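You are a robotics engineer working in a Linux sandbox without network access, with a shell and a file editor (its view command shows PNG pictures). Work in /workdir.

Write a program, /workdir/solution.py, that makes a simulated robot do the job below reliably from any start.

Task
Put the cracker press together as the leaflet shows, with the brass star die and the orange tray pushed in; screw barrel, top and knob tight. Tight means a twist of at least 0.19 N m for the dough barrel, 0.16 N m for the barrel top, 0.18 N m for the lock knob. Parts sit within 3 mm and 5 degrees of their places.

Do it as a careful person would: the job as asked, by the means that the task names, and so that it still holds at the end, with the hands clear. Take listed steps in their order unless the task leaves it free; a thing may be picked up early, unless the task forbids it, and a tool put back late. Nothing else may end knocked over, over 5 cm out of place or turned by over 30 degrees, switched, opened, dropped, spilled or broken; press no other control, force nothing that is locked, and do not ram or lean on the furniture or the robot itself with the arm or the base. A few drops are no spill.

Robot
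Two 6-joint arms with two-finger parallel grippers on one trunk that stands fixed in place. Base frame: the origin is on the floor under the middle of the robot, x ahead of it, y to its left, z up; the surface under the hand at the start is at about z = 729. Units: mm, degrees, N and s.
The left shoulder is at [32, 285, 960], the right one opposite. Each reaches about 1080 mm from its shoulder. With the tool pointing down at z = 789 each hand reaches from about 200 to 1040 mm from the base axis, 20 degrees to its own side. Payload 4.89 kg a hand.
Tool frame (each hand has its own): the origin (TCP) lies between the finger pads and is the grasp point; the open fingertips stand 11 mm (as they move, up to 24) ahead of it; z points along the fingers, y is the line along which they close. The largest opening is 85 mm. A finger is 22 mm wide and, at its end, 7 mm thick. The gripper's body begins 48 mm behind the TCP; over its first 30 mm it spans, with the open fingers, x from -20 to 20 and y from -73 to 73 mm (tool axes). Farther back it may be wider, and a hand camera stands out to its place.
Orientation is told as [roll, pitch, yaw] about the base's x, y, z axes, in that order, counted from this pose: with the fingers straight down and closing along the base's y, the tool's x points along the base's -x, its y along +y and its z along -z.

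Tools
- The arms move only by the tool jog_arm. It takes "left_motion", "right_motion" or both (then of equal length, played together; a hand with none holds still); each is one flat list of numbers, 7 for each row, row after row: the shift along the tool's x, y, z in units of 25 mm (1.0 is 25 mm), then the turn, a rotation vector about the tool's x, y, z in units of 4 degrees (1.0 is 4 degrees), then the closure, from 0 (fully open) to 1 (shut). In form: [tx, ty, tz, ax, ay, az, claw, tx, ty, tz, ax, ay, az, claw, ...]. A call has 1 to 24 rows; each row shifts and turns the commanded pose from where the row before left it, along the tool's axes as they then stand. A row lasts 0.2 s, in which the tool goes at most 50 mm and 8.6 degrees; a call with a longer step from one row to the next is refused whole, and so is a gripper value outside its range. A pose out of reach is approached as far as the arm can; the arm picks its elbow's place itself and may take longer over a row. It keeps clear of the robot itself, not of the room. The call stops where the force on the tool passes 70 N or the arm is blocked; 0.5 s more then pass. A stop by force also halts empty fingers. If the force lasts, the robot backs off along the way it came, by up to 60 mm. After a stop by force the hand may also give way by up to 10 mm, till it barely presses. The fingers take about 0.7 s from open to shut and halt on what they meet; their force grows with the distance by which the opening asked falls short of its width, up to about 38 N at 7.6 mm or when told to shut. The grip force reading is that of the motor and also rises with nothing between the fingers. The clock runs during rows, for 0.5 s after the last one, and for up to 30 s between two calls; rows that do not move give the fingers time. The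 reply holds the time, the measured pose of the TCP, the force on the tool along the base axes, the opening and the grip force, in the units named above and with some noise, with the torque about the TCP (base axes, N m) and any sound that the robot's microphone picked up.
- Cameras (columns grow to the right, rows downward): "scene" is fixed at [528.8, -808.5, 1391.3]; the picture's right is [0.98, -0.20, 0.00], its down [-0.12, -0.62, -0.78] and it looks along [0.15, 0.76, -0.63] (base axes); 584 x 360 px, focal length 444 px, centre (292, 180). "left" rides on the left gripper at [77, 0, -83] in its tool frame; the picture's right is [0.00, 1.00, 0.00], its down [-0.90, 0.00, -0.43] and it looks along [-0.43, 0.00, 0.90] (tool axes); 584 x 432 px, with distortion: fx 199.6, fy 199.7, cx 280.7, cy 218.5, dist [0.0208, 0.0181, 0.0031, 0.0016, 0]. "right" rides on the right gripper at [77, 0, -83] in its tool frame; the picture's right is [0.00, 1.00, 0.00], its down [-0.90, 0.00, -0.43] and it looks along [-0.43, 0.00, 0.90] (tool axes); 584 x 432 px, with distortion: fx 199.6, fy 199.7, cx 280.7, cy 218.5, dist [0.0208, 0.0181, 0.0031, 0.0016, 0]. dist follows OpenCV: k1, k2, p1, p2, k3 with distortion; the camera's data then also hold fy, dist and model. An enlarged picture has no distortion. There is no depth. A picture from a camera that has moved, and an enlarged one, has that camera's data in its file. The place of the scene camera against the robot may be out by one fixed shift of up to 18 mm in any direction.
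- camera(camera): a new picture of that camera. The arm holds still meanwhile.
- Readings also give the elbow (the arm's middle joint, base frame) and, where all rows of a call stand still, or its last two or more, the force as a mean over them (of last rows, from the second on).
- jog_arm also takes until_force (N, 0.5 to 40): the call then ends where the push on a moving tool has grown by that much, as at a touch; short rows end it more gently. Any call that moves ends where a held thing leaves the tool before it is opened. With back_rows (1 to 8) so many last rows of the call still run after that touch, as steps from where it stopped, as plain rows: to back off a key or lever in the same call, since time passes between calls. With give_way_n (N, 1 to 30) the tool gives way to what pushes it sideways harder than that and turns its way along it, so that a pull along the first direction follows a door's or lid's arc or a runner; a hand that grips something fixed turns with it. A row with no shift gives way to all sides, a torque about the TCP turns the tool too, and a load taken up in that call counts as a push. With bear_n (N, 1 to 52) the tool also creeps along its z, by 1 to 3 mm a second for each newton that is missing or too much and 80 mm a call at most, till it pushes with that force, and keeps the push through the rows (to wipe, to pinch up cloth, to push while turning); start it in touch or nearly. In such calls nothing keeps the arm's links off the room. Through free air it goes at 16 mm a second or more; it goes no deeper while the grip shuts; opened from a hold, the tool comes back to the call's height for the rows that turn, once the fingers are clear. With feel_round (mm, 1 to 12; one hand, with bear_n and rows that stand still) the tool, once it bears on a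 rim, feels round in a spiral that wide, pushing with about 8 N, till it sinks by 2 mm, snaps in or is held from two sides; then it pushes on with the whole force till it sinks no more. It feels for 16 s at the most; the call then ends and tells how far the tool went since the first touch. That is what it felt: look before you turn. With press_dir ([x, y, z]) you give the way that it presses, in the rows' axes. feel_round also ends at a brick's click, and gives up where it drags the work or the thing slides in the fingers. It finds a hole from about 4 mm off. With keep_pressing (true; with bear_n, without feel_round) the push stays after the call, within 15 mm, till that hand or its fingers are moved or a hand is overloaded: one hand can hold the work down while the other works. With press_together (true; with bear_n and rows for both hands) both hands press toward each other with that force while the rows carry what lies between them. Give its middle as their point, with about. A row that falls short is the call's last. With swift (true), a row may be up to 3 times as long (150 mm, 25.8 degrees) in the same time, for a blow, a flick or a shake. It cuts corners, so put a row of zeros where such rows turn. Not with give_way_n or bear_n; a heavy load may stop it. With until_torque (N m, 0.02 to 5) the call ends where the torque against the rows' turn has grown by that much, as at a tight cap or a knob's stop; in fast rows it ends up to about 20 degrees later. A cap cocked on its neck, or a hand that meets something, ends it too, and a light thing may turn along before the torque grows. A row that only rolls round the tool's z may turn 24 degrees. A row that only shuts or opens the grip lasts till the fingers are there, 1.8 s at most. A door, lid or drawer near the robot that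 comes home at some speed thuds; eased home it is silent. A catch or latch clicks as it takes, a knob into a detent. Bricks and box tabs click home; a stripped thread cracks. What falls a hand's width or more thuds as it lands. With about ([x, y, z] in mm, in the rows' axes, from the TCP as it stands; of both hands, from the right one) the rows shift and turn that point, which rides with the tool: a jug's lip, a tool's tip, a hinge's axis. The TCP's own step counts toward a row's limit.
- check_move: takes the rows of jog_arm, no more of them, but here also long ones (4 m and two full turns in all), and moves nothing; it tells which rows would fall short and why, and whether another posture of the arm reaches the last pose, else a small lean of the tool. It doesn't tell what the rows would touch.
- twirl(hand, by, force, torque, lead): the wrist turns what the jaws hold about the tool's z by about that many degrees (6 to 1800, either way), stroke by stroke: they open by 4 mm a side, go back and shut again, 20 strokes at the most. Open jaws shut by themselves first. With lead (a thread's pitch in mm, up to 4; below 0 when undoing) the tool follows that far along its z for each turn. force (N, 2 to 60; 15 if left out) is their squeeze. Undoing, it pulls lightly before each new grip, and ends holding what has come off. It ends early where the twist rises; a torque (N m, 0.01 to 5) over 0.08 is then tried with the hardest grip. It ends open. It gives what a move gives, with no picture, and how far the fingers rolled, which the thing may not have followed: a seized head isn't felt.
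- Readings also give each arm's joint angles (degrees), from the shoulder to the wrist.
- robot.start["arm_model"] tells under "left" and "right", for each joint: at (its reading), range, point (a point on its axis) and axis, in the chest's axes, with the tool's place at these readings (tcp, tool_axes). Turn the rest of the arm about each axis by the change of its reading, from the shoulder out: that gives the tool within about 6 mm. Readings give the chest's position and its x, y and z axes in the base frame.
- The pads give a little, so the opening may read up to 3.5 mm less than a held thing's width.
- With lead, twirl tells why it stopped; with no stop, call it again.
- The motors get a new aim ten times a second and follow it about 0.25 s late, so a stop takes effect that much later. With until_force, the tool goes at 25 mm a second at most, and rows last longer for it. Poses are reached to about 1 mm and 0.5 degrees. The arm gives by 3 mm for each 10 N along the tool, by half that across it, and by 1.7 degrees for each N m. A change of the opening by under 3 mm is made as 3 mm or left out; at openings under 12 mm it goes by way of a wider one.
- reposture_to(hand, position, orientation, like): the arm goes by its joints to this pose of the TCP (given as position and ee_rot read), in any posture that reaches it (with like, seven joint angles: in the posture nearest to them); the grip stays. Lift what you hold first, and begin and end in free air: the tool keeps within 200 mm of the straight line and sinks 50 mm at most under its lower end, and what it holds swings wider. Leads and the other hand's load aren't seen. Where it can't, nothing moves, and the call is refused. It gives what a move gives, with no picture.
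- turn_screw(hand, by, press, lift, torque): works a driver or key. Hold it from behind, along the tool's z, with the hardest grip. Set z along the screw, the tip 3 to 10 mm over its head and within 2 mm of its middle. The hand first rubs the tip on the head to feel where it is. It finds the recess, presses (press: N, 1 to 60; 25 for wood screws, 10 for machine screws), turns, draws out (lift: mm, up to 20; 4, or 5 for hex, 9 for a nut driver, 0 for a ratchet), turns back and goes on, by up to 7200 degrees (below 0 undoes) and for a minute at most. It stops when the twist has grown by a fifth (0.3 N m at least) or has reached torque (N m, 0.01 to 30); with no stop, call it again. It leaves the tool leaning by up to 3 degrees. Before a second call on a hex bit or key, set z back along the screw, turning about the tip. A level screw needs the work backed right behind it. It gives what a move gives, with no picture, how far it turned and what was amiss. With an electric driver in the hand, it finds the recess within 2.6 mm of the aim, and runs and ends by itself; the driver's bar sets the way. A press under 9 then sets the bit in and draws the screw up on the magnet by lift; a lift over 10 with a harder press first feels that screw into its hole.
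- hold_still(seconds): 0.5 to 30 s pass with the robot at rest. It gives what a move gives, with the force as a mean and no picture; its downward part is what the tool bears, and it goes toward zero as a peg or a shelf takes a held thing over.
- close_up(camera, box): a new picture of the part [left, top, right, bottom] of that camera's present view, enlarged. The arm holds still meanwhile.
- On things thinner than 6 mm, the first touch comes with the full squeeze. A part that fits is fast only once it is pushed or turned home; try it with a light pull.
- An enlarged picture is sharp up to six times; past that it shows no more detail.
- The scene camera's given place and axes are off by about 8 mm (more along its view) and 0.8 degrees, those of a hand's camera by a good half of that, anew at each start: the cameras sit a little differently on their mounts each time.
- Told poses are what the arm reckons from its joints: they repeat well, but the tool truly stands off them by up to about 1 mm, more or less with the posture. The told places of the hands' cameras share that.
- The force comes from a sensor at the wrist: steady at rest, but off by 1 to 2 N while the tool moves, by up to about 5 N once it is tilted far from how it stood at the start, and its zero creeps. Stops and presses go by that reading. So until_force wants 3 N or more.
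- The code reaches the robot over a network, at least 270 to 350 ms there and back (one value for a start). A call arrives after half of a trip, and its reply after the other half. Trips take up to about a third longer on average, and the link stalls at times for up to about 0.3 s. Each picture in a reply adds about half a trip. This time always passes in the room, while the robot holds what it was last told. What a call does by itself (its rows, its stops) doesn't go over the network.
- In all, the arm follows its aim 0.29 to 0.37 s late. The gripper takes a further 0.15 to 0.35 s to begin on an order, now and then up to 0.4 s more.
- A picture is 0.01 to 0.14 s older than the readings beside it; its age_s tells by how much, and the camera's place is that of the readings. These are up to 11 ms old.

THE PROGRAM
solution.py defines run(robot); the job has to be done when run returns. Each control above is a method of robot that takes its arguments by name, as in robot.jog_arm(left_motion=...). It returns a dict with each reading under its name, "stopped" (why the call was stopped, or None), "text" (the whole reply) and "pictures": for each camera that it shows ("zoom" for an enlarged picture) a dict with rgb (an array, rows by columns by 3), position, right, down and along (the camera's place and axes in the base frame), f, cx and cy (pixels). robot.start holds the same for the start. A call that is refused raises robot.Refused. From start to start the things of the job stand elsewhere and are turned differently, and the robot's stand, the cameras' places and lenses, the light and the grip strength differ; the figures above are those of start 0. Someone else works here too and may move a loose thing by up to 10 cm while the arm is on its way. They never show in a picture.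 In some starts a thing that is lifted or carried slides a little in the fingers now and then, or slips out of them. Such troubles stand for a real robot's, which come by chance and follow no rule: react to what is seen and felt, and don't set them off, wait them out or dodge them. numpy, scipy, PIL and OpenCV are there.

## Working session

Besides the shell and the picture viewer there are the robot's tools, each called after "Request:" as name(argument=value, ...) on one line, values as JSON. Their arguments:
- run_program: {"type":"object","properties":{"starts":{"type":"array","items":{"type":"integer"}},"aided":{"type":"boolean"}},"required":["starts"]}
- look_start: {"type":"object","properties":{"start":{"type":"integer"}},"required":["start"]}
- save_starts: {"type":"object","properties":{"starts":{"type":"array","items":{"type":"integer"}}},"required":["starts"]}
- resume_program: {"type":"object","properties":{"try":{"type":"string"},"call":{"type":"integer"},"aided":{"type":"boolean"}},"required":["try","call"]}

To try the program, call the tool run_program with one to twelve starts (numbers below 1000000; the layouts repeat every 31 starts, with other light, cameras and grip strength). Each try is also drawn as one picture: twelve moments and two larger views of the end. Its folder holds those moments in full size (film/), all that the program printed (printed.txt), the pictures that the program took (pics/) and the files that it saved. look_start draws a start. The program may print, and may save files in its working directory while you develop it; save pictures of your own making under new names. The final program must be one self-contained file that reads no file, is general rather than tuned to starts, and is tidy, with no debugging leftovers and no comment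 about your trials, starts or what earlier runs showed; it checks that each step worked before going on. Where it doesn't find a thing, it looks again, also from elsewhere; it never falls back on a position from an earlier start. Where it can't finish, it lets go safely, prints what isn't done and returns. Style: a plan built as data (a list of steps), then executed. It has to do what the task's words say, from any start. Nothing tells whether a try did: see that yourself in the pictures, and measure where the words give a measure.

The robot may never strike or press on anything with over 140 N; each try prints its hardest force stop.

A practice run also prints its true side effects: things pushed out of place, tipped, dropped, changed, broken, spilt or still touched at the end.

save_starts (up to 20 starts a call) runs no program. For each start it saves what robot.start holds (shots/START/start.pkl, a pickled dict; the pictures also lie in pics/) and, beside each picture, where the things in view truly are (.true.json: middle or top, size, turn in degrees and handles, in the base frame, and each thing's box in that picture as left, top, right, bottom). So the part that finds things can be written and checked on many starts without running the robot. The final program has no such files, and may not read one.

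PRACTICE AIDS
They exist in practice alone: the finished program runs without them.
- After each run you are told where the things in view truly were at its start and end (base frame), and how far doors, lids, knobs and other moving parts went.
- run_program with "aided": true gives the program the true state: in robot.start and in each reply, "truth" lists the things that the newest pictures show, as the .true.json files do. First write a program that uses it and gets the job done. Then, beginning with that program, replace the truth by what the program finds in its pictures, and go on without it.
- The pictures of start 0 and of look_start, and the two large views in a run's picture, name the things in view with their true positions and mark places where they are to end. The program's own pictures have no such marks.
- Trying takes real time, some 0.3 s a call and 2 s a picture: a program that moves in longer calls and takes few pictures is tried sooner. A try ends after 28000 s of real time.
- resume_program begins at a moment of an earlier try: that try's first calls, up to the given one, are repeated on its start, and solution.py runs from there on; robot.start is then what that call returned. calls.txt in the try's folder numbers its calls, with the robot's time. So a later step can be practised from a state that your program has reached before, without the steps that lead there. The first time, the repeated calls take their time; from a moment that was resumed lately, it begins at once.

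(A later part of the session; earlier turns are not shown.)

```bash
cd /workdir && cat src/04*
```

```text
# -------------------------------------------------------------------- arms

UPPER_ARM, FOREARM, WRIST_OFFSET, WRIST_LINK, TOOL_LENGTH = 425, 392, 134, 100, 242
ROLL_LIMIT = 170
WIDEST = 85
LIMB_RADII = (58,) * 8 + (100,) * 3
CAMERA = shift(77, 0, -83) @ turn(Y, -25.5) @ turn(Z, 90)


def fingertip(opening):
    """How far the fingertips stand ahead of the TCP."""
    return 11 + 54 * (np.sqrt(1 - ((opening / 2 - 5) / 57.15) ** 2) - 0.755)


@functools.lru_cache(maxsize=None)
def hand_spheres(opening):
    """Rows of x, y, z and radius that cover the gripper and, last, its camera, in the tool's frame."""
    pad, tip = opening / 2, fingertip(opening)
    finger = [(x, pad + y, tip - 0.5, 0.5) for x in (-10.5, 10.5) for y in (0.5, 7)]
    finger += [(x, pad + 3.8, tip - z, 3.8) for x in (-7.5, 0, 7.5) for z in (3.8, 10.5)]
    finger += [(x, pad + 6.5, tip - z, 6.5) for x in (-5, 5) for z in (19, 27, 35, 43)]
    bend = np.arcsin((pad - 5) / 57.15) - np.radians(34)
    knuckle, joint = np.array([30.6 + 32 * np.cos(bend), -83.4 - 32 * np.sin(bend)]), np.array([pad + 25, tip - 51])
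    finger += [(x, *p, 10) for x in (-6, 6) for p in [*np.linspace(knuckle, joint, 4), (pad + 15, tip - 44), (44, -82)]]
    finger += [(x, *p, 9) for x in (-12, 0, 12) for p in np.linspace((pad + 9, tip - 49), (18, -66), 3)]
    body = [(0, y, -69, 21.5) for y in (-20, 0, 20)] + [(0, y, -92, 33) for y in (-12, 12)]
    body += [(0, 0, -z, 43) for z in (128, 160, 195)] + [(0, 0, -245, 52), (0, 0, -275, 50)]
    body += [(-40, 0, -92, 25), (-40, 0, -112, 25), (55, 0, -115, 18), (83, 0, -98, 26)]
    return np.array(finger + [(x, -y, z, r) for x, y, z, r in finger] + body, float)


def in_rows(start, end):
    """The poses that divide a step so that no row turns farther than a row may."""
    step = motion(start, end)
    count = int(length(step[3:]) / (8.3 if length(step[:5]) > 1e-5 else 23.5)) + 1
    return [start @ nudge(step * (k + 1) / count) for k in range(count)]


class Posture:
    """How an arm stands for each of some TCP places and tool directions, with its elbow up."""

    def __init__(self, arm, points, axes):
        self.wrist = points - TOOL_LENGTH * axes
        x, y, _ = (self.wrist - arm.base).T
        bearing = np.arctan2(y, x) - np.arcsin(np.clip(arm.inward * WRIST_OFFSET / np.hypot(x, y), -1, 1))
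        out = np.c_[np.cos(bearing), np.sin(bearing), 0 * x]
        across = np.cross(Z, out)
        self.link = unit(np.cross(axes, across))
        self.knuckle = self.wrist - WRIST_LINK * self.link
        self.cuff = self.knuckle - arm.inward * WRIST_OFFSET * across
        span = np.linalg.norm(self.cuff - arm.base, axis=1, keepdims=True)
        along = (self.cuff - arm.base) / span
        part = np.minimum((span ** 2 + UPPER_ARM ** 2 - FOREARM ** 2) / (2 * span), UPPER_ARM)
        self.elbow = arm.base + part * along + np.sqrt(UPPER_ARM ** 2 - part ** 2) * np.cross(along, across)
        self.stretch = span[:, 0] / (UPPER_ARM + FOREARM)
        self.fine = ((0.4 < self.stretch) & (self.stretch < 0.988) & (np.abs((axes * across).sum(1)) < 0.92)
                     & (self.link[:, 2] > -0.8) & ((self.link * out).sum(1) > 0.1))
        self.strain = (np.maximum(self.stretch - 0.9, 0) / 0.02) ** 2

    def rolls(self, poses):
        """The angle of the last joint for tool poses with these places and directions."""
        x = poses[:, :3, 0]
        return np.degrees(np.arctan2((np.cross(x, self.link) * poses[:, :3, 2]).sum(1), -(x * self.link).sum(1)))

    def spheres(self):
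        """Centres of spheres that cover the wrist and the forearm, and last the room that the robot keeps round them."""
        wrist = [self.knuckle, (self.knuckle + self.wrist) / 2, (self.knuckle + self.cuff) / 2]
        forearm = [self.cuff + k * (self.elbow - self.cuff) for k in (0, 0.15, 0.3, 0.5, 0.7)]
        return np.stack(wrist + forearm + [self.wrist + k * (self.elbow - self.wrist) for k in (0.25, 0.45, 0.65)], 1)


class Arm:
    def __init__(self, cell, side):
        self.cell, self.side = cell, side
        self.inward = -1 if side == "left" else 1
        self.base = np.add(cell.reading["chest position"], (60, -420 * self.inward, 0))
        self.opening = min(self.read("width"), WIDEST)
        self.aim = self.pose
        self.mount, self.cast = np.zeros(6), np.zeros(3)
        self.load, self.span = None, 0

    def read(self, name):
        return np.array(self.cell.reading[f"{self.side}_{name}"], float)

    @property
    def pose(self):
        pose = shift(self.read("position"))
        pose[:3, :3] = Rotation.from_euler("xyz", self.read("ee_rot"), degrees=True).as_matrix()
        return pose @ turn(Y, 180)

    @property
    def other(self):
        return next(arm for arm in self.cell.arms if arm is not self)

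    def distance(self, points):
        return np.linalg.norm((points - self.base)[..., :2], axis=-1)

    def bearing(self, point):
        return heading(point - self.base)

    def posture(self, poses):
        return Posture(self, poses[:, :3, 3], poses[:, :3, 2])

    def roll(self, pose):
        return float(self.posture(pose[None]).rolls(pose[None])[0])

    def spheres(self, poses, opening=None):
        """Centres (one set for each pose) and radii of spheres that cover the hand and the forearm."""
        hand = hand_spheres(round(float(self.read("width") if opening is None else opening)))
        limb = self.posture(poses).spheres()
        return np.concatenate([carry(poses, hand[:, :3]), limb], 1), np.r_[hand[:, 3], LIMB_RADII]

    def clearance(self, poses, opening=None, ignore=()):
        """For each pose, the room that the arm has from the table, the things on it and the other arm."""
        centres, radii = self.spheres(poses, opening)
        room = self.cell.clearance(centres, 1.1 * radii, ignore)
        if self.other in ignore:
            return room
        theirs, sizes = self.other.spheres(self.other.pose[None])
        mine, big = radii > 9.5, sizes > 9.5
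        apart = cdist(centres[:, mine].reshape(-1, 3), theirs[0, big]) - sizes[big]
        return np.minimum(room, (apart.min(1).reshape(len(poses), -1) - radii[mine]).min(1))

    def cheapest(self, poses, costs, room):
        """The pose of least cost that is in reach and has that much room."""
        posture = self.posture(poses)
        usable = np.flatnonzero(posture.fine & (np.abs(posture.rolls(poses)) < ROLL_LIMIT))
        usable = usable[np.argsort((costs + posture.strain)[usable])]
        for k in range(0, len(usable), 40):
            some = poses[usable[k:k + 40]]
            free = self.clearance(some) > room
            if free.any():
                return some[free][0]
        return None

    def sweep(self, waypoints, step, angle):
        """Poses one row apart through waypoints of place, tool direction and roll, eased at both ends."""
        w = np.array([np.r_[point, axis, roll] for point, axis, roll in waypoints])
        rows = [max(length(b[:3] - a[:3]) / step,
                    (1.3 * angle_between(a[3:6], b[3:6]) + abs(b[6] - a[6]) + 0.1 * length(b[:2] - a[:2])) / angle, 1e-3)
                for a, b in zip(w, w[1:])]
        marks = np.r_[0, np.cumsum(rows)]
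        pace = np.r_[0.3, 0.65, np.ones(max(int(marks[-1]) - 1, 0)), 0.65, 0.3, 0.1]
        w = np.array([np.interp(np.cumsum(pace) / pace.sum() * marks[-1], marks, column) for column in w.T]).T
        axes, rolls = unit(w[:, 3:6]), np.radians(w[:, 6:])
        link = Posture(self, w[:, :3], axes).link
        x = -np.cos(rolls) * link - np.sin(rolls) * np.cross(axes, link)
        poses = np.tile(np.eye(4), (len(w), 1, 1))
        poses[:, :3] = np.stack([x, np.cross(axes, x), axes, w[:, :3]], 2)
        return poses

    def waypoint(self, pose, height=0.0, draw=0.0):
        """A pose as a waypoint: raised to a height, and drawn toward the shoulder as told or as the reach demands."""
        point = place(pose)
        if height or draw:
            point[2] = max(point[2], height)
            points = point + np.arange(draw, draw + 250, 10)[:, None] * unit((self.base - point) * (1, 1, 0))
            point = points[np.argmax(Posture(self, points, np.tile(pose[:3, 2], (len(points), 1))).stretch < 0.965)]
        return point, pose[:3, 2], self.roll(pose)

    def route(self, goal):
        """The best of some ways to a pose: short, in reach and well clear of everything."""
        step, angle = (22, 6) if self.load else (30, 7)
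        ends = self.waypoint(self.aim), self.waypoint(goal)
        heights = [max(self.aim[2, 3], goal[2, 3])] + [self.cell.table + h for h in (150, 220, 290, 360, 430)]
        ways = [[]] + [[self.waypoint(self.aim, h, a), self.waypoint(goal, h, b)]
                       for h in heights for a, b in ((0, 0), (90, 0), (0, 90), (170, 170))]
        options = sorted((self.sweep([ends[0], *way, ends[1]], step, angle) for way in ways), key=len)
        best, least = None, np.inf
        for poses in options:
            if len(poses) < least and self.posture(poses).fine[1:].all():
                room = self.clearance(poses)
                if self.load:
                    skin = carry(poses @ self.load.offset, self.load.shape.skin)
                    room = np.minimum(room, self.cell.clearance(skin, 0))
                cost = len(poses) + ((np.maximum(50 - room, 0) / 20) ** 3).sum()
                if cost < least and room.min() > min(8, room[0] - 1, room[-1] - 1):
                    best, least = poses, cost
        if best is None:
            raise Trouble(f"the {self.side} arm finds no free way")
        return best

    def play(self, poses, **options):
        """Run the tool through poses, one a row; returns why it stopped early, if it did."""
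        poses = [pose for pair in zip([self.aim, *poses], poses) for pose in in_rows(*pair)]
        for k in range(0, len(poses), 24):
            aims = [self.aim, *poses[k:k + 24]]
            rows = [[*motion(*pair) / (25, 25, 25, 4, 4, 4), 1 - self.opening / WIDEST] for pair in zip(aims, aims[1:])]
            rows = {f"{self.side}_motion": np.round(rows, 5).ravel().tolist()}
            reply = self.cell.call("jog_arm", **rows, **options)
            error, hindered = motion(aims[-1], self.pose), "out of reach" in reply["text"]
            if reply["stopped"] or hindered or "bear_n" in options:
                self.aim = self.pose
            else:
                self.aim = aims[-1] @ nudge(0.3 * error)
            if self.load and self.read("width") < self.span - 4:
                raise Trouble(f"the {self.unload().name} slipped out of the fingers")
            if reply["stopped"]:
                return reply["stopped"]
            if hindered and length(error[:3]) > 8:
                raise Trouble(f"the {self.side} arm fell short of its aim")
        return None

    def travel(self, goal):
        """Go to a pose through free air."""
        stopped = self.play(self.route(goal))
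        if stopped or length(place(self.pose) - place(goal)) > 12:
            raise Trouble(f"the {self.side} arm did not get through: {stopped or 'it fell short'}")

    def glide(self, goal, speed=60.0, **options):
        """Go straight to a pose near by, at a speed in mm a second."""
        return self.play(self.sweep([self.waypoint(self.aim), self.waypoint(goal)], 0.2 * speed, 4), **options)

    def spin(self, angle, rate=22.5, **options):
        """Roll the tool about its z, by at most rate degrees a row."""
        angles = np.linspace(0, angle, int(abs(angle) / rate) + 2)[1:]
        return self.play([self.aim @ turn(Z, a) for a in angles], **options)

    def park(self):
        rest = pointing_down((430, -400 * self.inward, 1080))
        if length(place(rest) - place(self.pose)) > 20:
            self.travel(rest)

    def grip(self, opening):
        self.opening = min(opening, WIDEST)
        self.play([self.aim])

    def clasp(self, thing):
        """Shut the fingers on a thing with their whole force."""
        self.grip(WIDTHS[thing.name] - 9)
        self.span = self.read("width")
        if abs(self.span - WIDTHS[thing.name] + 0.5) > 3:
            raise Trouble(f"the fingers did not close squarely on the {thing.name}")

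    def unload(self):
        thing, self.load = self.load, None
        thing.put(thing.pose)
        return thing

    def face(self, point, direction, distance, roll=None, room=35):
        """Bring the camera to look at a point as nearly as may be along a direction and from a distance."""
        sight = CAMERA @ turn(X, 16)
        sides = [unit(np.cross(direction, carry(turn(Z, a), X))) for a in range(10, 370, 45)]
        directions = [direction] + [carry(turn(side, lean), direction) for side in sides for lean in (12, 25, 40)]
        spins = np.array([turn(Z, a) @ inverse(sight) for a in range(0, 360, 15)])
        poses, costs = [], []
        for d, farther in itertools.product(directions, (1, 1.2, 1.5)):
            poses.append(shift(point) @ swing(Z, d) @ shift(0, 0, -distance * farther) @ spins)
            costs += [angle_between(d, direction) + 60 * (farther - 1)] * len(spins)
        poses = np.concatenate(poses)
        rolls = self.posture(poses).rolls(poses)
        costs += 0.08 * np.abs(rolls - self.roll(self.aim)) if roll is None else 0.4 * np.abs(rolls - roll)
        goal = self.cheapest(poses, costs, room)
        if goal is None:
            raise Trouble(f"the {self.side} camera finds no place to look from")
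        self.travel(goal)

    def photograph(self, point, radius):
        """An enlarged picture of a ball round a point."""
        lens = self.cell.lenses[self.side]
        ball = carry(inverse(self.pose @ CAMERA), point) + radius * np.r_[np.eye(3), -np.eye(3)]
        spots = ball[:, :2] / np.maximum(ball[:, 2:], 20) * lens["f"] + (lens["cx"], lens["cy"])
        size = np.array(lens["rgb"].shape[1::-1])
        half = size / 2 * np.clip((np.ptp(spots, axis=0) / size).max(), 1 / 6, 1)
        middle = np.clip((spots.min(0) + spots.max(0)) / 2, half, size - half)
        return self.enlarge(np.r_[middle - half, middle + half])

    def enlarge(self, box):
        reply = self.cell.call("close_up", camera=self.side, box=[int(v) for v in box])
        return View(reply["pictures"]["zoom"], self)
```

```bash
cd /workdir && cat src/05* src/06*
```

```text
# ------------------------------------------------------------------ vision

# How far a fit may take a pose: along x, y and z, and round them.
FREE = (20, 20, 20, 25, 25, 25)
LEVEL = (20, 20, 20, 0.01, 0.01, 25)
FLAT = (20, 20, 0.01, 0.01, 0.01, 25)
SHIFTING = (3, 3, 3, 0.01, 0.01, 0.01)
FIXED = (0.01,) * 6


def sample(image, spots):
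    """The image at an array of (column, row) spots."""
    spots = np.asarray(spots, np.float32)
    flat = np.resize(spots, (spots.size // 2000 + 1, 1000, 2))
    values = cv2.remap(image, flat, None, cv2.INTER_LINEAR, borderMode=cv2.BORDER_REPLICATE)
    return values.reshape(-1, 3)[:spots.size // 2].reshape(*spots.shape[:-1], 3)


class View:
    """An undistorted picture from a hand's camera."""

    def __init__(self, picture, arm):
        self.arm = arm
        self.f, self.centre = picture["f"], np.array([picture["cx"], picture["cy"]]) - 0.5
        self.told = shift(picture["position"])
        self.told[:3, :3] = Rotation.from_matrix(np.c_[picture["right"], picture["down"], picture["along"]]).as_matrix()
        r, g, b = cv2.split(np.log(cv2.GaussianBlur(np.asarray(picture["rgb"], np.float32), (0, 0), 0.9) + 8))
        self.tones = cv2.merge([(r + g + b) / 3, r - g, b - g])
        self.size = np.array(r.shape[::-1])
        self.faint = max(0.008, 2 * np.median(np.linalg.norm(np.diff(self.tones[::9], axis=1), axis=2)))
        arms = [a.spheres(a.pose[None]) for a in arm.cell.arms]
        arms = np.vstack([np.c_[centres[0], radii + 1.5] for centres, radii in arms])
        self.arms = arms[carry(inverse(self.told), arms[:, :3])[:, 2] > arms[:, 3]]
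        self.doubt = 0.6
        self.adjust(np.zeros(2))

    def adjust(self, drift):
        """Set the camera's pose from its mount and from how far this one picture is taken to be off sideways."""
        self.camera = self.told @ nudge(self.arm.mount) @ shift(*drift, 0)

    def anchor(self):
        """Keep the camera where the latest fit has put it."""
        self.told, self.doubt = self.camera @ inverse(nudge(self.arm.mount)), 0.05

    def scale(self, point):
        """Pixels to the mm at a point."""
        return self.f / max(carry(inverse(self.camera), point)[2], 20)

    def project(self, points):
        local = carry(inverse(self.camera), points)
        return local[..., :2] / np.maximum(local[..., 2:], 1) * self.f + self.centre

    def frames(self, spots, margin=-3):
        return ((spots > -margin) & (spots < self.size + margin - 1)).all(-1)

    def shows(self, points, thing=None):
        """Which points are in the picture and hidden neither by an arm nor by any other thing."""
        shown = self.frames(self.project(points))
        eye, points = place(self.camera), points[shown]
        rays, centres = unit(points - eye), self.arms[:, :3] - eye
        along = rays @ centres.T
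        nearest = np.minimum(along, np.linalg.norm(points - eye, axis=1)[:, None])
        clear = ((centres ** 2).sum(1) + nearest * (nearest - 2 * along) > self.arms[:, 3] ** 2).all(1)
        for other in self.arm.cell.things.values():
            if other is not thing and other.pose is not None and other.shape is not BOARD:
                near = clear & (np.linalg.norm(np.cross(rays, other.middle - eye), axis=1) < other.shape.radius)
                if near.any():
                    local = carry(inverse(other.pose), np.vstack([eye, points[near]]))
                    clear[near] = ~other.shape.crossed(local[1:], local[0] - local[1:], -1.2)
        shown[shown] = clear
        return shown

    def likeness(self, name, tones, lights=(1,)):
        """How much tones look like a thing in any of some lights, from 0 to 1."""
        mean, spread = np.array(TINTS[name])
        misfits = [((((tones - self.arm.cast) / light - mean) / spread) ** 2).sum(-1) for light in lights]
        return np.exp(-0.5 * np.min(misfits, 0))

    def ridges(self, slack):
        """For eight directions, a map of how clear an edge runs that way within slack pixels."""
        small = cv2.resize(self.tones, None, fx=2 / slack, fy=2 / slack, interpolation=cv2.INTER_AREA)
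        down, right = np.gradient(small, axis=(0, 1))
        xx, xy, yy = [cv2.transform(a * b, np.ones((1, 3))) for a, b in ((right, right), (right, down), (down, down))]
        power = xx + yy + 1e-9
        maps = []
        for angle in np.radians(np.arange(0, 180, 22.5, dtype=np.float32)):
            c, s = np.cos(angle), np.sin(angle)
            clear = np.maximum(4 * (s * s * xx - 2 * s * c * xy + c * c * yy) - 3 * power, 0) / (power + 0.035 ** 2)
            maps.append(cv2.blur(cv2.dilate(clear, np.ones((3, 3), np.uint8)), (3, 3)))
        return np.array(maps)


class Tracing:
    """The edges of a thing that one view would show, and the edges that the picture has near them."""

    def __init__(self, view, thing, pose):
        self.view, self.thing = view, thing
        shape = thing.shape
        index, out = shape.seen_from(carry(inverse(pose), place(view.camera)))
        weights = shape.share[index] * np.where(out.any(1), 1, 0.5)
        shown = view.shows(carry(pose, shape.points[index]), thing)
        self.points, self.tangents, self.out = shape.points[index[shown]], shape.tangents[index[shown]], out[shown]
        self.weights = weights[shown] / weights.sum()
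        self.rim = self.out.any(1)
        self.scale = view.scale(carry(pose, self.points.mean(0))) if shown.any() else 1
        self.sigma = np.hypot(0.8, 0.3 * self.scale)

    def measure(self, pose, reach):
        """Find the four likeliest edges within reach mm across each sample, and how the samples move with the pose."""
        view, points = self.view, carry(pose, self.points)
        spots = view.project(points)
        along = unit(view.project(carry(pose, self.points + 0.1 * self.tangents)) - spots)
        across = along[:, ::-1] * (-1, 1)
        across[((view.project(carry(pose, self.points + self.out)) - spots) * across).sum(1) < 0] *= -1
        span = int(np.clip(reach * self.scale, 3, 50)) + 3
        lines = spots[:, None] + np.arange(-span, span + 1)[:, None] * across[:, None]
        aside = np.clip(0.6 * self.scale, 1.3, 4)
        strips = sample(view.tones, [lines + k * aside * along[:, None] for k in (-1, 0, 1)])
        tones = strips.mean(0)
        slope = np.linalg.norm(np.diff(tones, axis=1), axis=2)
        skew = (strips[2] - strips[0]) / (2 * aside)
        peak, skew = slope[:, 2:-2], ((skew[:, 2:-3] + skew[:, 3:-2]) ** 2).sum(2)
        clear = (peak >= slope[:, 1:-3]) * (peak > slope[:, 3:-1]) * peak ** 2 / (peak ** 2 + skew + view.faint ** 2)
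        rise = np.diff(np.log(slope + 1e-4) + (tones[:, 1:, 0] + tones[:, :-1, 0]) / 2, axis=1)
        before, after = rise[:, 1:-2], rise[:, 2:-1]
        offsets = np.arange(2.5 - span, span - 2) + np.clip((before + after) / np.maximum(before - after, 0.05) / 2, -1.5, 1.5)
        like = np.sqrt(view.likeness(self.thing.name, tones, (1, SHADE)))
        apt = np.where(self.rim[:, None], (0.15 + like[:, :-5]) * (1 - 0.6 * like[:, 5:]), 0.6) * clear * peak ** 0.3
        best = np.argsort(-apt, axis=1)[:, :4]
        self.offsets, self.clear, self.apt = (np.take_along_axis(a, best, 1) for a in (offsets, clear, apt))
        self.inner, self.across = like[:, span - 3], across
        local = carry(inverse(view.camera), points)
        pull = np.c_[across, -(across * local[:, :2]).sum(1) / local[:, 2]] * view.f / local[:, 2:]
        self.by_camera = -np.c_[pull, np.radians(np.cross(local, pull))]
        pull = pull @ view.camera[:3, :3].T
        self.by_pose = np.c_[pull, np.radians(np.cross(points - carry(pose, self.thing.shape.middle), pull))]

    def targets(self, expected, reach):
        """Where each sample's edge likely lies, given where it is expected, and the weight that this deserves."""
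        sigma = max(self.sigma, 0.5 * reach * self.scale)
        odds = self.apt * np.exp(-0.5 * ((self.offsets - expected[:, None]) / sigma) ** 2) + 1e-12
        total = odds.sum(1)
        return (odds * self.offsets).sum(1) / total, 20 * self.weights * total / (total + 0.1) / (self.sigma * sigma)

    def agreement(self):
        """The shares of the edges that are found in place, and of the outline that has the thing's colour."""
        found = (self.clear * np.exp(-0.25 * (self.offsets / self.sigma) ** 2)).max(1)
        weights = self.weights / ((self.across @ self.across.T) ** 4 @ self.weights + 0.05)
        return np.average(found, weights=weights), np.average(self.inner, weights=weights * self.rim + 1e-9)


def trace(thing, pose, views):
    middle = carry(pose, thing.shape.middle)
    tracings = [Tracing(view, thing, pose) for view in views
                if view.frames(view.project(middle), thing.shape.radius * view.scale(middle))]
    return [tracing for tracing in tracings if tracing.weights.sum() > 0.1]


def fit(thing, pose, views, leeway=FREE, reach=6.0, whole=0.25, calibrate=()):
    """Draw a pose to the edges within reach in the views, and with it the camera mounts of the arms to calibrate.

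    Returns the pose and how well the views bear it out, from 0 to 1; for full marks
    one of them has to show the share whole of the thing's edges.
    """
    arms = list(calibrate)
    stiffness = np.concatenate([leeway, *[(3, 3, 6, 0.5, 0.5, 0.5)] * len(arms), *[[v.doubt] * 2 for v in views]]) ** -2.0
    state = np.concatenate([np.zeros(6), *[arm.mount for arm in arms], np.zeros(2 * len(views))])
    mounts, drifts = state[6:6 + 6 * len(arms)].reshape(-1, 6), state[6 + 6 * len(arms):].reshape(-1, 2)
    for k, reach in enumerate(np.geomspace(reach, 0.6, 7)):
        for view, drift in zip(views, drifts):
            view.adjust(drift)
        if k in (0, 2, 5):
            tracings = trace(thing, pose, views)
        for tracing in tracings:
            tracing.measure(pose, reach)
        slopes = [np.hstack([t.by_pose, *[t.by_camera * (arm is t.view.arm) for arm in arms],
                             *[t.by_camera[:, :2] * (view is t.view) for view in views]]) for t in tracings]
        step = np.zeros(len(state))
        for narrowing in (1, 0.9, 0.8, 0.7, 0.6):
            matrix, vector = np.diag(stiffness), -stiffness * state
            for tracing, slope in zip(tracings, slopes):
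                targets, weights = tracing.targets(slope @ step, reach * narrowing)
                matrix += slope.T @ (slope * weights[:, None])
                vector += slope.T @ (targets * weights)
            step = np.linalg.solve(matrix, vector)
        state += step
        pose = nudge(step[:6], carry(pose, thing.shape.middle)) @ pose
        for arm, mount in zip(arms, mounts):
            arm.mount = mount.copy()
    shares = np.array([tracing.weights.sum() for tracing in tracings])
    edges, colour = shares @ np.reshape([tracing.agreement() for tracing in tracings], (-1, 2)) / (shares.sum() + 0.02)
    return pose, edges * min(1, 0.2 + 1.6 * colour) * min(1, shares.max(initial=0) / whole)


def best_fit(thing, poses, views, leeway=FREE, reach=6.0, whole=0.25):
    """The best fit from several poses; in doubt the thing is taken to be upright."""
    fits = [fit(thing, pose, views, leeway, reach, whole) for pose in poses]
    return max(fits, key=lambda found: found[1] - 0.003 * np.sqrt(tilt(found[0])), default=(None, 0))


def twins(thing, pose):
    """A pose, and those that could be mistaken for it."""
    middle = thing.shape.middle
    poses = [pose]
    if 3 < tilt(pose) < 50:
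        poses.append(swing(pose[:3, 2], Z, carry(pose, middle)) @ pose)
    if 180 in RESTS[thing.name]:
        poses.append(pose @ turn(X, 180, middle))
    if thing.name == "handle":
        poses += [pose @ turn(X, angle, middle) for angle in (-60, -30, 30, 60, 90)]
    if thing.name == "star die":
        poses += [pose @ turn(Z, angle) for angle in (-20, 20)]
    return poses


def ground(cell, thing, low, high, pitch):
    """A grid of points between two corners of the table, each on what a thing would rest on there."""
    grid = np.moveaxis(np.mgrid[low[0]:high[0]:pitch, low[1]:high[1]:pitch, 0:1], 0, -1)[:, :, 0] + cell.table * Z
    levels = np.full(grid.shape[:2], BOARD.height / 2)
    for solid in cell.stand.shape.solids[:2] if thing.name in FITTINGS else ():
        top = solid.corners[:, 2].max()
        levels[solid.distance(carry(inverse(cell.stand.pose), grid + top * Z)) < 1] = top
    return grid + levels[..., None] * Z


def likely_spots(thing, views, grid, pitch):
    """The points of a grid where the views show a thing's colour and are not blank."""
    votes, voters = np.zeros((2, *grid.shape[:2]))
    window = (int(max(3, 1.5 * thing.shape.radius / pitch)),) * 2
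    for view in views:
        spots = view.project(grid)
        tones, framed = sample(view.tones, spots), view.frames(spots)
        contrast = np.maximum(cv2.blur(tones ** 2, window) - cv2.blur(tones, window) ** 2, 0).sum(2)
        votes += framed * view.likeness(thing.name, tones) * np.minimum(contrast / 0.006, 1)
        voters += framed
    votes = ndimage.gaussian_filter(votes / (voters + 0.3), 0.5 * thing.shape.solids[0].corners[:, 1].std() / pitch)
    likely = votes > 0.25 * votes.max()
    return grid[likely], votes[likely] / (votes.max() + 1e-9)


def outline_scores(view, ridges, shape, turns, spots):
    """For each spot of a shape's first solid and each turn about that, how much of its outline lies on edges."""
    points = shape.points - shape.solids[0].middle
    eyes = (place(view.camera) - spots.mean(0)) @ turns
    a, b = (eyes @ side.T > (points * side).sum(1) for side in (shape.left, shape.right))
    running = np.cumsum(shape.share * np.where(a != b, 1, 0.5 * (shape.sharp & a)), axis=1)
    index = np.array([np.searchsorted(row, row[-1] * np.arange(0.01, 1, 0.02)) for row in running])
    points, tangents = points[index] @ turns.swapaxes(1, 2), shape.tangents[index] @ turns.swapaxes(1, 2)
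    along = view.project(points + spots.mean(0) + tangents) - view.project(points + spots.mean(0))
    way = np.round(np.arctan2(along[..., 1], along[..., 0]) * 8 / np.pi).astype(int) % 8
    x, y, z = ((points @ axis).astype(np.float32) + ((spots - place(view.camera)) @ axis).astype(np.float32)[:, None, None]
               for axis in view.camera[:3, :3].T)
    small = ridges.shape[2] / view.size[0]
    column, row = (np.clip(v / z * float(view.f * small) + float((c + 0.5) * small + 1), 0, n + 1).astype(np.int32)
                   for v, c, n in zip((x, y), view.centre, ridges.shape[:0:-1]))
    return np.pad(ridges, ((0, 0), (1, 1), (1, 1)), constant_values=0.2)[way, row, column].mean(2)


def guesses(thing, views, low, high, pitch):
    """Rough poses of a thing that rests somewhere between two corners of the table, the likeliest first."""
    shape, cell = thing.shape, views[0].arm.cell
    anchor = shape.solids[0].middle
    ridges = functools.cache(lambda v: v.ridges(max(2, 0.8 * pitch * v.scale(np.r_[(low + high) / 2, cell.table]))))
    found = []
    for rest in RESTS[thing.name]:
        yaws = np.arange(0, 360 if rest % 180 else SYMMETRY[thing.name], np.clip(600 / shape.radius, 3, 20))
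        turns = np.array([turn(Z, yaw) @ turn(X, rest) for yaw in yaws])
        height = -carry(turns[0], shape.corners - anchor)[:, 2].min()
        spots, votes = likely_spots(thing, views, ground(cell, thing, low, high, pitch) + height * Z, pitch)
        patches = (spots[:, :2] - low) // 140 @ (1, 100)
        for patch in np.unique(patches):
            some = spots[patches == patch]
            nearest = sorted(views, key=lambda v: np.abs(v.project(some.mean(0)) / v.size - 0.5).max())[:3]
            scores = np.mean([outline_scores(v, ridges(v), shape, turns[:, :3, :3], some) for v in nearest], 0)
            found += zip(scores.max(1) * votes[patches == patch] ** 0.2, some, turns[scores.argmax(1)])
    chosen = []
    for _, spot, turned in sorted(found, key=lambda guess: -guess[0])[:500]:
        pose = shift(spot) @ turned @ shift(-anchor)
        new = all(length(carry(pose - other, shape.middle)) > 2.5 * pitch
                  or angle_between(pose[:3, 2], other[:3, 2]) > 25 for other in chosen)
        if new and (shape is BOARD or cell.clearance(carry(pose, shape.skin), 0, [thing]) > -8):
            chosen.append(pose)
            yield pose


def search(thing, views, low, high, leeway=FREE):
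    """The best pose of a thing between two corners of the table, and how well the views bear it out."""
    pitch = np.clip(thing.shape.radius / 10, 3, 8)
    for view in views:
        view.adjust(np.zeros(2))
    rough = guesses(thing, views, np.asarray(low, float), np.asarray(high, float), pitch)
    pose, _ = best_fit(thing, list(itertools.islice(rough, 6)), views, leeway, 1.6 * pitch, 0.7)
    return best_fit(thing, [] if pose is None else twins(thing, pose), views, leeway, 4, 0.7)


# ----------------------------------------------------------------- finding

CREDIBLE = 0.45


def scan_table(arm):
    """Pictures of an arm's half of the table."""
    arm.other.park()
    size = np.tile(arm.cell.lenses[arm.side]["rgb"].shape[1::-1], 2)
    views = []
    for x, y, lean in (640, 310, 14), (770, 260, 25), (770, 40, 25), (640, 90, 14):
        station = (x, -arm.inward * y, 1090) + arm.cell.chance.uniform(-15, 15, 3)
        arm.travel(pointing_down(station) @ turn(Y, -lean))
        views += [arm.enlarge(size * (left, 0, left + 0.55, 0.55)) for left in (0.035, 0.41)]
    return views


def look_round(arm, point, radius, distance, stations):
    """Pictures of a ball from stations of bearing, lean and wrist roll, never twice from quite the same places."""
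    arm.other.park()
    views = []
    for bearing, lean, *roll in stations:
        bearing += arm.bearing(point) + arm.cell.chance.uniform(-12, 12)
        arm.face(point, slant(bearing, lean), distance, *roll)
        views.append(arm.photograph(point, radius))
    return views


def leeway_of(thing):
    return LEVEL if thing.shape is BOARD or thing.name == "stand" else FREE


def spot(thing, views, low, high):
    """Note where a thing is if the views show it between two corners of the table; tells whether they do."""
    pose, quality = search(thing, views, low, high, leeway_of(thing))
    if quality > 0.8 * CREDIBLE:
        thing.put(pose)
    return quality > 0.8 * CREDIBLE


def settle(cell, thing):
    """Bring a thing that is seen a little above or within its support to rest on it."""
    gap = cell.clearance(carry(thing.pose, thing.shape.points), 0, [thing])
    if abs(gap) < 4 and thing is not cell.stand:
        thing.put(shift(0, 0, -gap) @ thing.pose)


def work_area(cell):
    corners = np.vstack([carry(board.pose, BOARD.corners) for board in cell.boards])[:, :2]
    return corners.min(0) - 130, (place(cell.things["leaflet"].pose)[0] + 60, corners[:, 1].max() + 130)


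def calibrate(cell, scans):
    """Measure on the stand how each camera sits on its hand, and on the table how it renders colours."""
    stand, views = cell.stand, list(scans)
    for arm in reversed(cell.arms):
        stations = (0, 12, -150), (70, 35, -75), (0, 45, 0), (-70, 35, 75), (0, 12, 150)
        views += look_round(arm, stand.middle, 120, 300, stations)
    for reach in 10, 3:
        stand.put(fit(stand, stand.pose, views, LEVEL, reach, calibrate=cell.arms)[0])
    cell.table = stand.pose[2, 3]
    for arm in cell.arms:
        own = [view for view in views if view.arm is arm]
        tones = np.vstack([view.tones[::8, ::8].reshape(-1, 3) for view in own])
        arm.cast = (np.median(tones[own[0].likeness("table", tones) > 0.2], 0) - TINTS["table"][0]) * (0, 1, 1)
    if min(fit(stand, stand.pose, [view], FIXED, 2)[1] for view in views[len(scans):]) < 0.8 * CREDIBLE:
        raise Trouble("the views of the stand disagree")


def survey(cell):
    """Find everything on the table."""
    for arm in cell.arms:
        arm.mount, arm.cast = np.zeros(6), np.zeros(3)
    views = [view for arm in cell.arms for view in scan_table(arm)]
    for thing in cell.things.values():
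        thing.put(None)
    if not spot(cell.stand, views, (520, -480), (1080, 600)):
        raise Trouble("the stand is not to be seen")
    y = cell.stand.middle[1]
    areas = {"left board": ((520, y), (1080, 640)), "right board": ((520, -520), (1080, y)),
             "leaflet": ((960, y - 200), (1170, y + 200))}
    spot(cell.things["leaflet"], views, *areas["leaflet"])
    calibrate(cell, views)
    for name, area in areas.items():
        if not spot(cell.things[name], views, *area):
            raise Trouble(f"the {name} is not to be seen")
        settle(cell, cell.things[name])
    cell.left_wall = max(cell.left_wall, cell.things["left board"].middle[1] + 370)
    for thing in cell.things.values():
        if thing.pose is None:
            spot(thing, views, *work_area(cell))


def pin_down(thing, views):
    """The best pose of a thing near where it is thought to be, and how well the views bear it out."""
    leeway, poses = leeway_of(thing), twins(thing, thing.pose)
    if leeway is FREE:
        poses += itertools.islice(guesses(thing, views, thing.middle[:2] - 21, thing.middle[:2] + 22, 3), 6)
    pose, _ = best_fit(thing, poses, views, leeway, 5 + thing.shape.radius / 15)
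    return best_fit(thing, poses + twins(thing, pose), views, leeway, 2.5)


def study(cell, thing):
    """Measure a thing from close by where it is thought to be; tells whether it is there."""
    if thing.pose is None:
        return False
    size = thing.shape.radius
    thing.views = look_round(cell.nearest_arm(thing.middle), thing.middle, size + 18, 190 + size, [(-55, 35), (55, 35)])
    pose, quality = pin_down(thing, thing.views)
    if quality > CREDIBLE:
        thing.put(pose)
    return quality > CREDIBLE


def seek_nearby(cell, thing):
    if thing.pose is None:
        return False
    point = np.r_[thing.middle[:2], cell.table]
    views = look_round(cell.nearest_arm(point), point, 170, 400, [(-70, 30), (0, 15), (70, 30)])
    return spot(thing, views, point[:2] - 140, point[:2] + 140)


def seek_everywhere(cell, thing):
    return spot(thing, [view for arm in cell.arms for view in scan_table(arm)], *work_area(cell))


def locate(cell, thing):
    """Measure where a thing is now, looking farther and farther from where it last was."""
    if not (study(cell, thing) or any(seek(cell, thing) and study(cell, thing) for seek in (seek_nearby, seek_everywhere))):
        raise Trouble(f"the {thing.name} is not to be found")
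```

```bash
cd /workdir && cat src/07* src/08*
```

```text
# ------------------------------------------------------------------- grips
# A grip is a pose of the tool in a thing's frame. The fingers always close at right angles to the thing's z.

WIDTHS = {"stand": 64, "tray": 75.5, "star die": 40, "barrel": 44, "plunger": 12, "top": 54, "handle": 24, "knob": 27.5}
GAP = 13        # by how much the fingers open wider than a thing
STANDOFF = 50   # from how far the hand goes straight to a thing, and a thing straight down


def grips_at(name, point, pitch, depth, yaw=0):
    """The two grips, camera above and below, that lean by pitch and have a point depth behind the fingertips."""
    grip = pointing_down(point, yaw) @ turn(Y, pitch) @ shift(0, 0, depth - fingertip(WIDTHS[name]))
    return [grip, grip @ turn(Z, 180)]


def down_to(name, level, pitches, yaws=(0,), y=0, depth=10):
    """Grips whose fingers reach to a level of the thing."""
    a = np.radians(np.abs(pitches))
    heights = level + np.copysign(11 * np.sin(a), np.cos(a)) + depth * np.cos(a)
    return [grip for pitch, z in zip(pitches, heights) for yaw in yaws
            for grip in grips_at(name, (0, y, z), pitch, depth, yaw)]


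def across(name, level, beyond, pitches):
    """Grips whose fingers cross the thing's axis at a level and reach that far beyond it."""
    return [grip for pitch, a in zip(pitches, np.radians(pitches))
            for grip in grips_at(name, (0, 0, level), pitch, (beyond - 11 * abs(np.cos(a))) / np.sin(a))]


STYLES = {
    "stand": [turn(X, cant, 75 * Z) @ grip for x in (0, -40, 40) for pitch in range(-45, 46, 15)
              for cant in (0, -12, 12) for grip in grips_at("stand", (x, 0, 75), pitch, 20)],
    "tray": down_to("tray", 7, (0, -12, 12, -25, 25, -38, 38), (90,), -41) + down_to("tray", 4, (20, 35), (90,)),
    "star die": down_to("star die", 5.5, (0, 12, 24), (0, 20, 40)) + down_to("star die", 2.5, (24, 36), (0, 20, 40)),
    "barrel": (down_to("barrel", 66, (0, 15, 30)) + across("barrel", 54, 18, range(45, 121, 15))
               + across("barrel", 63, 13, (135,))),
    "plunger": down_to("plunger", 84, (0, 15, 30, 45)) + across("plunger", 55, 9, range(45, 136, 15)),
    "top": down_to("top", 2.5, (0, 15, 30, 45)) + down_to("top", 19.5, (135,)),
    "handle": down_to("handle", 3, (0, 15, 30, 45)),
    "knob": down_to("knob", 3, (0, 15, 30, 45)),
}

# Less sure grips, for a thing that lies awkwardly.
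MAKESHIFTS = {
    "stand": [turn(X, cant, 75 * Z) @ grip for x in (-40, 40) for pitch in range(-60, 61, 20)
              for cant in (-22, 22) for grip in grips_at("stand", (x, 0, 75), pitch, 20)],
    "tray": [grip for y in (-35, 0) for grip in down_to("tray", 9, range(-45, 46, 15), (90,), y)],
    "star die": (down_to("star die", 6, (0, 24, 36), (10, 40))
                 + down_to("star die", 2, (35, 48), (0, 15, 30, 45), depth=6)
                 + down_to("star die", 11, (132,), (0, 15, 30, 45), depth=6)),
    "barrel": (down_to("barrel", 82, (0, 25, 50)) + across("barrel", 50, 9, range(45, 136, 15))
               + across("barrel", 75, 11, range(45, 136, 15))),
    "plunger": [grip for level in (35, 55, 85) for grip in across("plunger", level, 5.5, range(45, 136, 15))],
    "top": down_to("top", 7, (0, 20, 40, 60)) + down_to("top", 12, (120, 135, 150)),
    "handle": down_to("handle", 7, (0, 20, 40, 55)) + [shift(30, 0, 0) @ grip for grip in down_to("handle", 6, (-30, 0, 30))],
    "knob": (down_to("knob", 6.5, (0, 20, 35, 50)) + down_to("knob", 2.5, (35, 45, 58), depth=4.5)
             + down_to("knob", 14.5, (122, 135, 145), depth=4.5)),
}

# For each thing, one row for each style of grip and one column for each turn that leaves the thing as it was.
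GRIPS = {name: np.array([[turn(Z, a) @ style for a in range(0, 360, max(SYMMETRY[name], 15))]
                         for style in STYLES[name] + MAKESHIFTS[name]]) for name in STYLES}

Move = collections.namedtuple("Move", "cost arm grip goal")


def grip_costs(cell, thing, path, ignore=()):
    """For each arm and grip, the cost of holding a thing along a path and of taking or leaving it at the path's end."""
    grips, width = GRIPS[thing.name].reshape(-1, 4, 4), WIDTHS[thing.name]
    stages = [(pose @ grips, width) for pose in reversed(path)]
    stages += [(path[-1] @ grips @ shift(0, 0, -back), min(width + GAP, WIDEST)) for back in (0, STANDOFF)]
    costs = np.tile((np.degrees(np.arccos(np.clip(-stages[0][0][:, 2, 2], -1, 1))) / 15) ** 2, (2, 1))
    for arm, cost in zip(cell.arms, costs):
        for poses, _ in stages:
            posture = arm.posture(poses)
            fine = posture.fine & (posture.stretch < 0.98) & (np.abs(posture.rolls(poses)) < ROLL_LIMIT - 8)
            cost += np.where(fine, posture.strain / len(stages), np.inf)
        for poses, opening in stages:
            usable = np.isfinite(cost)
            if usable.any():
                room = arm.clearance(poses[usable], opening, [thing, arm.other, *ignore])
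                cost[usable] += np.where(room > 1.2, 8 / (np.abs(room) + 1), np.inf)
    costs = costs.reshape(2, *GRIPS[thing.name].shape[:2])
    costs[:, len(STYLES[thing.name]):] += 20
    return costs


def resting_costs(cell, thing, pose):
    """The costs of the grips that take a thing straight up from a pose, or set it straight down there."""
    return grip_costs(cell, thing, [shift(0, 0, STANDOFF) @ pose, pose])


def best_move(cell, thing, takes, leaves, goal):
    """The cheapest way to take a thing and leave it at a goal, from the costs of the grips at both ends."""
    total = takes.min(2) + leaves.min(2)
    side, style = np.unravel_index(total.argmin(), total.shape)
    take, leave, grips = takes[side, style].argmin(), leaves[side, style].argmin(), GRIPS[thing.name][style]
    return Move(total.min(), cell.arms[side], grips[take], goal @ grips[leave] @ inverse(grips[take]))


def stopovers(cell, thing, avoid):
    """For each way that a thing can rest, the handiest free place on each board that is not near a point to avoid."""
    lying = [rest for rest in RESTS[thing.name] if 85 < rest < 100]
    turns = [turn(Z, yaw) for yaw in range(0, SYMMETRY[thing.name], 45)]
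    turns += [turn(Z, yaw) @ turn(X, rest) for rest in lying for yaw in range(0, 360, 45)]
    for turned, board in itertools.product(turns, cell.boards):
        pose = turned @ shift(-thing.shape.middle)
        pose[2, 3] += BOARD.height - carry(pose, thing.shape.corners)[:, 2].min()
        spots = carry(board.pose, [(x, y, 0) for x in range(-60, 61, 20) for y in range(-100, 101, 20)])
        skin = spots[:, None] + carry(pose, thing.shape.skin)
        inside = (BOARD.corners.max(0) - np.abs(carry(inverse(board.pose), skin)))[..., :2].min((1, 2))
        room = np.min([other.shape.distance(carry(inverse(other.pose), skin)).min(1)
                       for other in cell.obstacles([thing, *cell.boards])], 0)
        if avoid is not None:
            room = np.minimum(room, np.linalg.norm((skin - avoid)[..., :2], axis=2).min(1) - 90)
        reach = np.max([arm.distance(spots) for arm in cell.arms], 0)
        merit = 3 * np.minimum(room, 50) + 2 * np.minimum(inside, 30) - np.maximum(reach, 780)
        free = (room > 15) & (inside > 6)
        if free.any():
            yield shift(spots[free][merit[free].argmax()]) @ pose


def best_stopover(cell, thing, takes, leaves=None, avoid=None):
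    """The best move to a place on a board; with leaves, its cost includes that of going on from there."""
    moves = []
    for pose in stopovers(cell, thing, avoid):
        there = resting_costs(cell, thing, pose)
        onward = there.min() if leaves is None else min((there.min(2) + leaves.min(2)).min(), 150 + there.min())
        move = best_move(cell, thing, takes, there, pose)
        moves.append(move._replace(cost=move.cost + onward + tilt(pose) / 6))
    return min(moves, key=lambda move: move.cost, default=Move(np.inf, None, None, None))


# ---------------------------------------------------------------- handling


def reach_for(arm, goal):
    """Go straight to a gripping pose, feeling for anything in the way."""
    if arm.glide(goal, 25, until_force=5):
        if length(place(arm.pose) - place(goal)) > 5:
            raise Trouble(f"the {arm.side} hand met something on its way")
        arm.glide(arm.aim @ shift(0, 0, -3))


def take(move, thing):
    """Grip a thing that was just located, after a last look at it."""
    arm = move.arm
    if not np.isfinite(move.cost):
        raise Trouble(f"there is no way to grip the {thing.name}")
    arm.other.park()
    arm.grip(WIDTHS[thing.name] + GAP)
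    arm.travel(thing.pose @ move.grip @ shift(0, 0, -STANDOFF))
    view = arm.photograph(thing.middle, thing.shape.radius + 10)
    pose, quality = fit(thing, thing.pose, [view], SHIFTING, 3)
    if quality < 0.8 * CREDIBLE or length(place(pose) - place(thing.pose)) > 5:
        raise Trouble(f"the {thing.name} is no longer where it was")
    for earlier in thing.views:
        earlier.doubt = 2
    thing.put(fit(thing, thing.pose, [*thing.views, view], leeway_of(thing), 2.5)[0])
    settle(arm.cell, thing)
    reach_for(arm, thing.pose @ move.grip)
    arm.clasp(thing)


def pick_up(move, thing):
    take(move, thing)
    move.arm.load = thing
    thing.put(thing.pose, move.arm)
    withdraw(move.arm)
    move.arm.glide(shift(0, 0, STANDOFF) @ move.arm.aim, 30)


def let_go(arm):
    if arm.load:
        arm.unload()
    arm.grip(arm.read("width") + GAP)
    arm.glide(arm.aim @ shift(0, 0, -STANDOFF))


def measure_load(arm, views):
    """Note how a thing now sits in the fingers, if the views show it; tells whether they do."""
    thing, hand = arm.load, arm.pose
    pose, quality = fit(thing, thing.pose, views, (4, 4, 4, 4, 4, 4), 4)
    if quality < 1.35 * CREDIBLE:
        pivot = (0, 0, fingertip(arm.span) - 8)
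        slid = [hand @ turn(Y, angle, pivot) @ shift(0, 0, out) @ thing.offset
                for angle in (0, -12, 12, -25, 25) for out in (0, 7, -7)]
        pose, quality = best_fit(thing, [pose, *slid], views)
    seen = quality > CREDIBLE and abs(angle_between(pose[:3, 2], hand[:3, 1]) - 90) < 3.5
    if seen:
        thing.put(pose, arm)
    return seen


def hand_for(thing, goal):
    """The pose of the hand that brings what it holds to a goal."""
    return spun_like(goal, thing.pose, SYMMETRY[thing.name]) @ inverse(thing.offset)


def set_down(move):
    arm, thing = move.arm, move.arm.load
    arm.travel(shift(0, 0, STANDOFF) @ move.goal @ inverse(thing.offset))
    measure_load(arm, [arm.photograph(thing.middle, thing.shape.radius + 10)])
    hand = hand_for(thing, move.goal)
    if not arm.glide(shift(0, 0, 10) @ hand, 25, until_force=4):
        arm.glide(shift(0, 0, -10) @ hand, 6, until_force=3.5)
    let_go(arm)


def put_back(arm):
    """Set what a hand holds down on a board."""
    thing, grips = arm.load, GRIPS[arm.load.name]
    unlike = np.abs((thing.offset @ grips - np.eye(4)) * (1, 1, 1, 0.02)).sum((2, 3))
    takes = np.array([np.where((unlike == unlike.min()) & (each is arm), 0, np.inf) for each in arm.cell.arms])
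    move = best_stopover(arm.cell, thing, takes)
    if not np.isfinite(move.cost):
        raise Trouble(f"there is no place to set the {thing.name} down")
    set_down(move)


def put_aside(cell, thing, avoid):
    locate(cell, thing)
    settle(cell, thing)
    move = best_stopover(cell, thing, resting_costs(cell, thing, thing.pose), avoid=avoid)
    pick_up(move, thing)
    set_down(move)


def shove(cell, thing):
    """Push a thing that cannot be gripped to where it can, with shut fingers; what stands on its edge falls over."""
    arm, middle, skin = cell.nearest_arm(thing.middle), thing.middle, carry(thing.pose, thing.shape.skin)
    arm.other.park()
    arm.grip(0)
    options = []
    for way in (slant(bearing, 90) for bearing in range(0, 360, 20)):
        behind = ((middle - skin) @ way).max()
        tips = middle - (behind + 16) * way + 0.3 * (middle[2] - skin[:, 2].min()) * Z
        hands = np.array([pointing_down(tips, arm.bearing(tips)) @ turn(Y, -lean) @ turn(Z, roll)
                          @ shift(0, 0, -fingertip(0)) for lean in (0, 20, 35, 50) for roll in (0, 90)])
        hands = hands[arm.clearance(shift(55 * way) @ hands, 0, [thing]) > 2]
        hand = arm.cheapest(hands, np.arange(len(hands)), 2) if len(hands) else None
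        if hand is not None and cell.clearance(skin + 40 * way, 0, [thing]) > -3:
            then = min(resting_costs(cell, thing, shift(40 * way) @ thing.pose).min(), 80)
            options.append((then + behind + arm.distance(middle + 8 * way) + cell.chance.uniform(0, 10), way, hand))
    if not options:
        raise Trouble(f"there is no way to get at the {thing.name}")
    _, way, hand = min(options, key=lambda option: option[0])
    arm.travel(hand @ shift(0, 0, -STANDOFF))
    reach_for(arm, hand)
    arm.glide(shift(55 * way) @ hand, 15, until_force=5)
    arm.glide(arm.aim @ shift(0, 0, -STANDOFF))


# ------------------------------------------------------------------- stand

SCREWING_REACH = 860   # from an arm's base to the press's axis
RUNWAY = -134          # where the tray is set down before it is pushed in


def blockers(cell, shape, poses, margin, ignore=()):
    """The things that a shape would come too near to in any of some poses."""
    backs = np.array([inverse(pose) for pose in poses])
    return [thing for thing in cell.obstacles([cell.stand, *ignore])
            if shape.distance(carry(backs @ thing.pose, thing.shape.points[::3])).min() < margin]


def ways_to_slide(cell):
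    """Ways to slide the stand within reach over the bare table, each with its cost; first of all, to leave it."""
    stand, base = cell.stand, cell.stand.shape.solids[0]
    fixed = np.vstack([carry(thing.pose, thing.shape.points) for thing in [*cell.boards, cell.things["leaflet"]]])
    fixed = fixed[fixed[:, 2] < cell.table + 20]
    room = min(base.distance(carry(inverse(stand.pose), fixed)).min() - 1, 10)
    edge = min(fixed[:, 0].min() - 20, carry(stand.pose, base.corners)[:, 0].min())
    steps = itertools.product(range(-260, 81, 20), range(-120, 121, 15), range(-105, 106, 15))
    for cost, x, y, angle in sorted((np.hypot(x, y) / 10 + abs(angle) / 3, x, y, angle) for x, y, angle in steps):
        axis = carry(shift(x, y, 0) @ turn(Z, angle, stand.middle), place(stand.pose))
        if cell.nearest_arm(axis).distance(axis) < SCREWING_REACH - (30 if cost else 0):
            way = [shift(k * x, k * y, 0) @ turn(Z, k * angle, stand.middle) @ stand.pose for k in np.arange(1, 7) / 6]
            if (carry(way[-1], base.corners)[:, 0].min() >= edge
                    and all(base.distance(carry(inverse(pose), fixed)).min() > room for pose in reversed(way))):
                yield cost, way


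def plan_slide(cell):
    """The best way to a place where the press can be put together, and the parts to clear away first."""
    stand, tray = cell.stand, cell.things["tray"]
    now, least, best = stand.pose, np.inf, None
    for cost, way in ways_to_slide(cell):
        if cost >= least:
            break
        clutter = blockers(cell, stand.shape, way, 12, cell.boards) if cost else []
        if tray.carrier is not stand:
            clutter += blockers(cell, tray.shape, [way[-1] @ shift(0, RUNWAY, 12)], 18, [tray, *cell.boards])
            stand.put(way[-1])
            strain = grip_costs(cell, tray, path_of(cell, tray), clutter).min()
            stand.put(now)
            cost += 0 if strain < (8 if cost else 16) else np.inf
        cost += sum(12 if thing.name in FITTINGS else np.inf for thing in clutter)
        if cost < least:
            least, best = cost, (way, clutter)
    if best is None:
        raise Trouble("there is no place for the stand within reach")
    return best


def slide_stand(cell, way):
    """Take the stand by its bridge and slide it along a way as far as one grip allows, easing its weight."""
    stand = cell.stand
    takes = grip_costs(cell, stand, [stand.pose])
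    moves = [best_move(cell, stand, takes, grip_costs(cell, stand, way[:k + 1]), pose) for k, pose in enumerate(way)
             if angle_between(pose[:3, 0], stand.pose[:3, 0]) < 50]
    move = min(enumerate(moves), key=lambda pair: pair[1].cost - 20 * pair[0])[1]
    take(move, stand)
    easing = {"bear_n": 9, "press_dir": move.arm.pose[2, :3].tolist()}
    move.arm.play([move.arm.aim] * 4, **easing)
    move.arm.glide(move.goal @ inverse(stand.pose) @ move.arm.aim, 30, **easing)
    let_go(move.arm)
    stand.put(move.goal)


def position_stand(cell):
    """See to it that the stand is where the arms can work on it."""
    for _ in range(10):
        locate(cell, cell.stand)
        way, clutter = plan_slide(cell)
        if clutter:
            put_aside(cell, clutter[0], carry(way[-1], (0, RUNWAY, 0)))
        elif np.allclose(way[-1], cell.stand.pose):
            return
        else:
            slide_stand(cell, way)
    raise Trouble("the stand does not go where it should")
```

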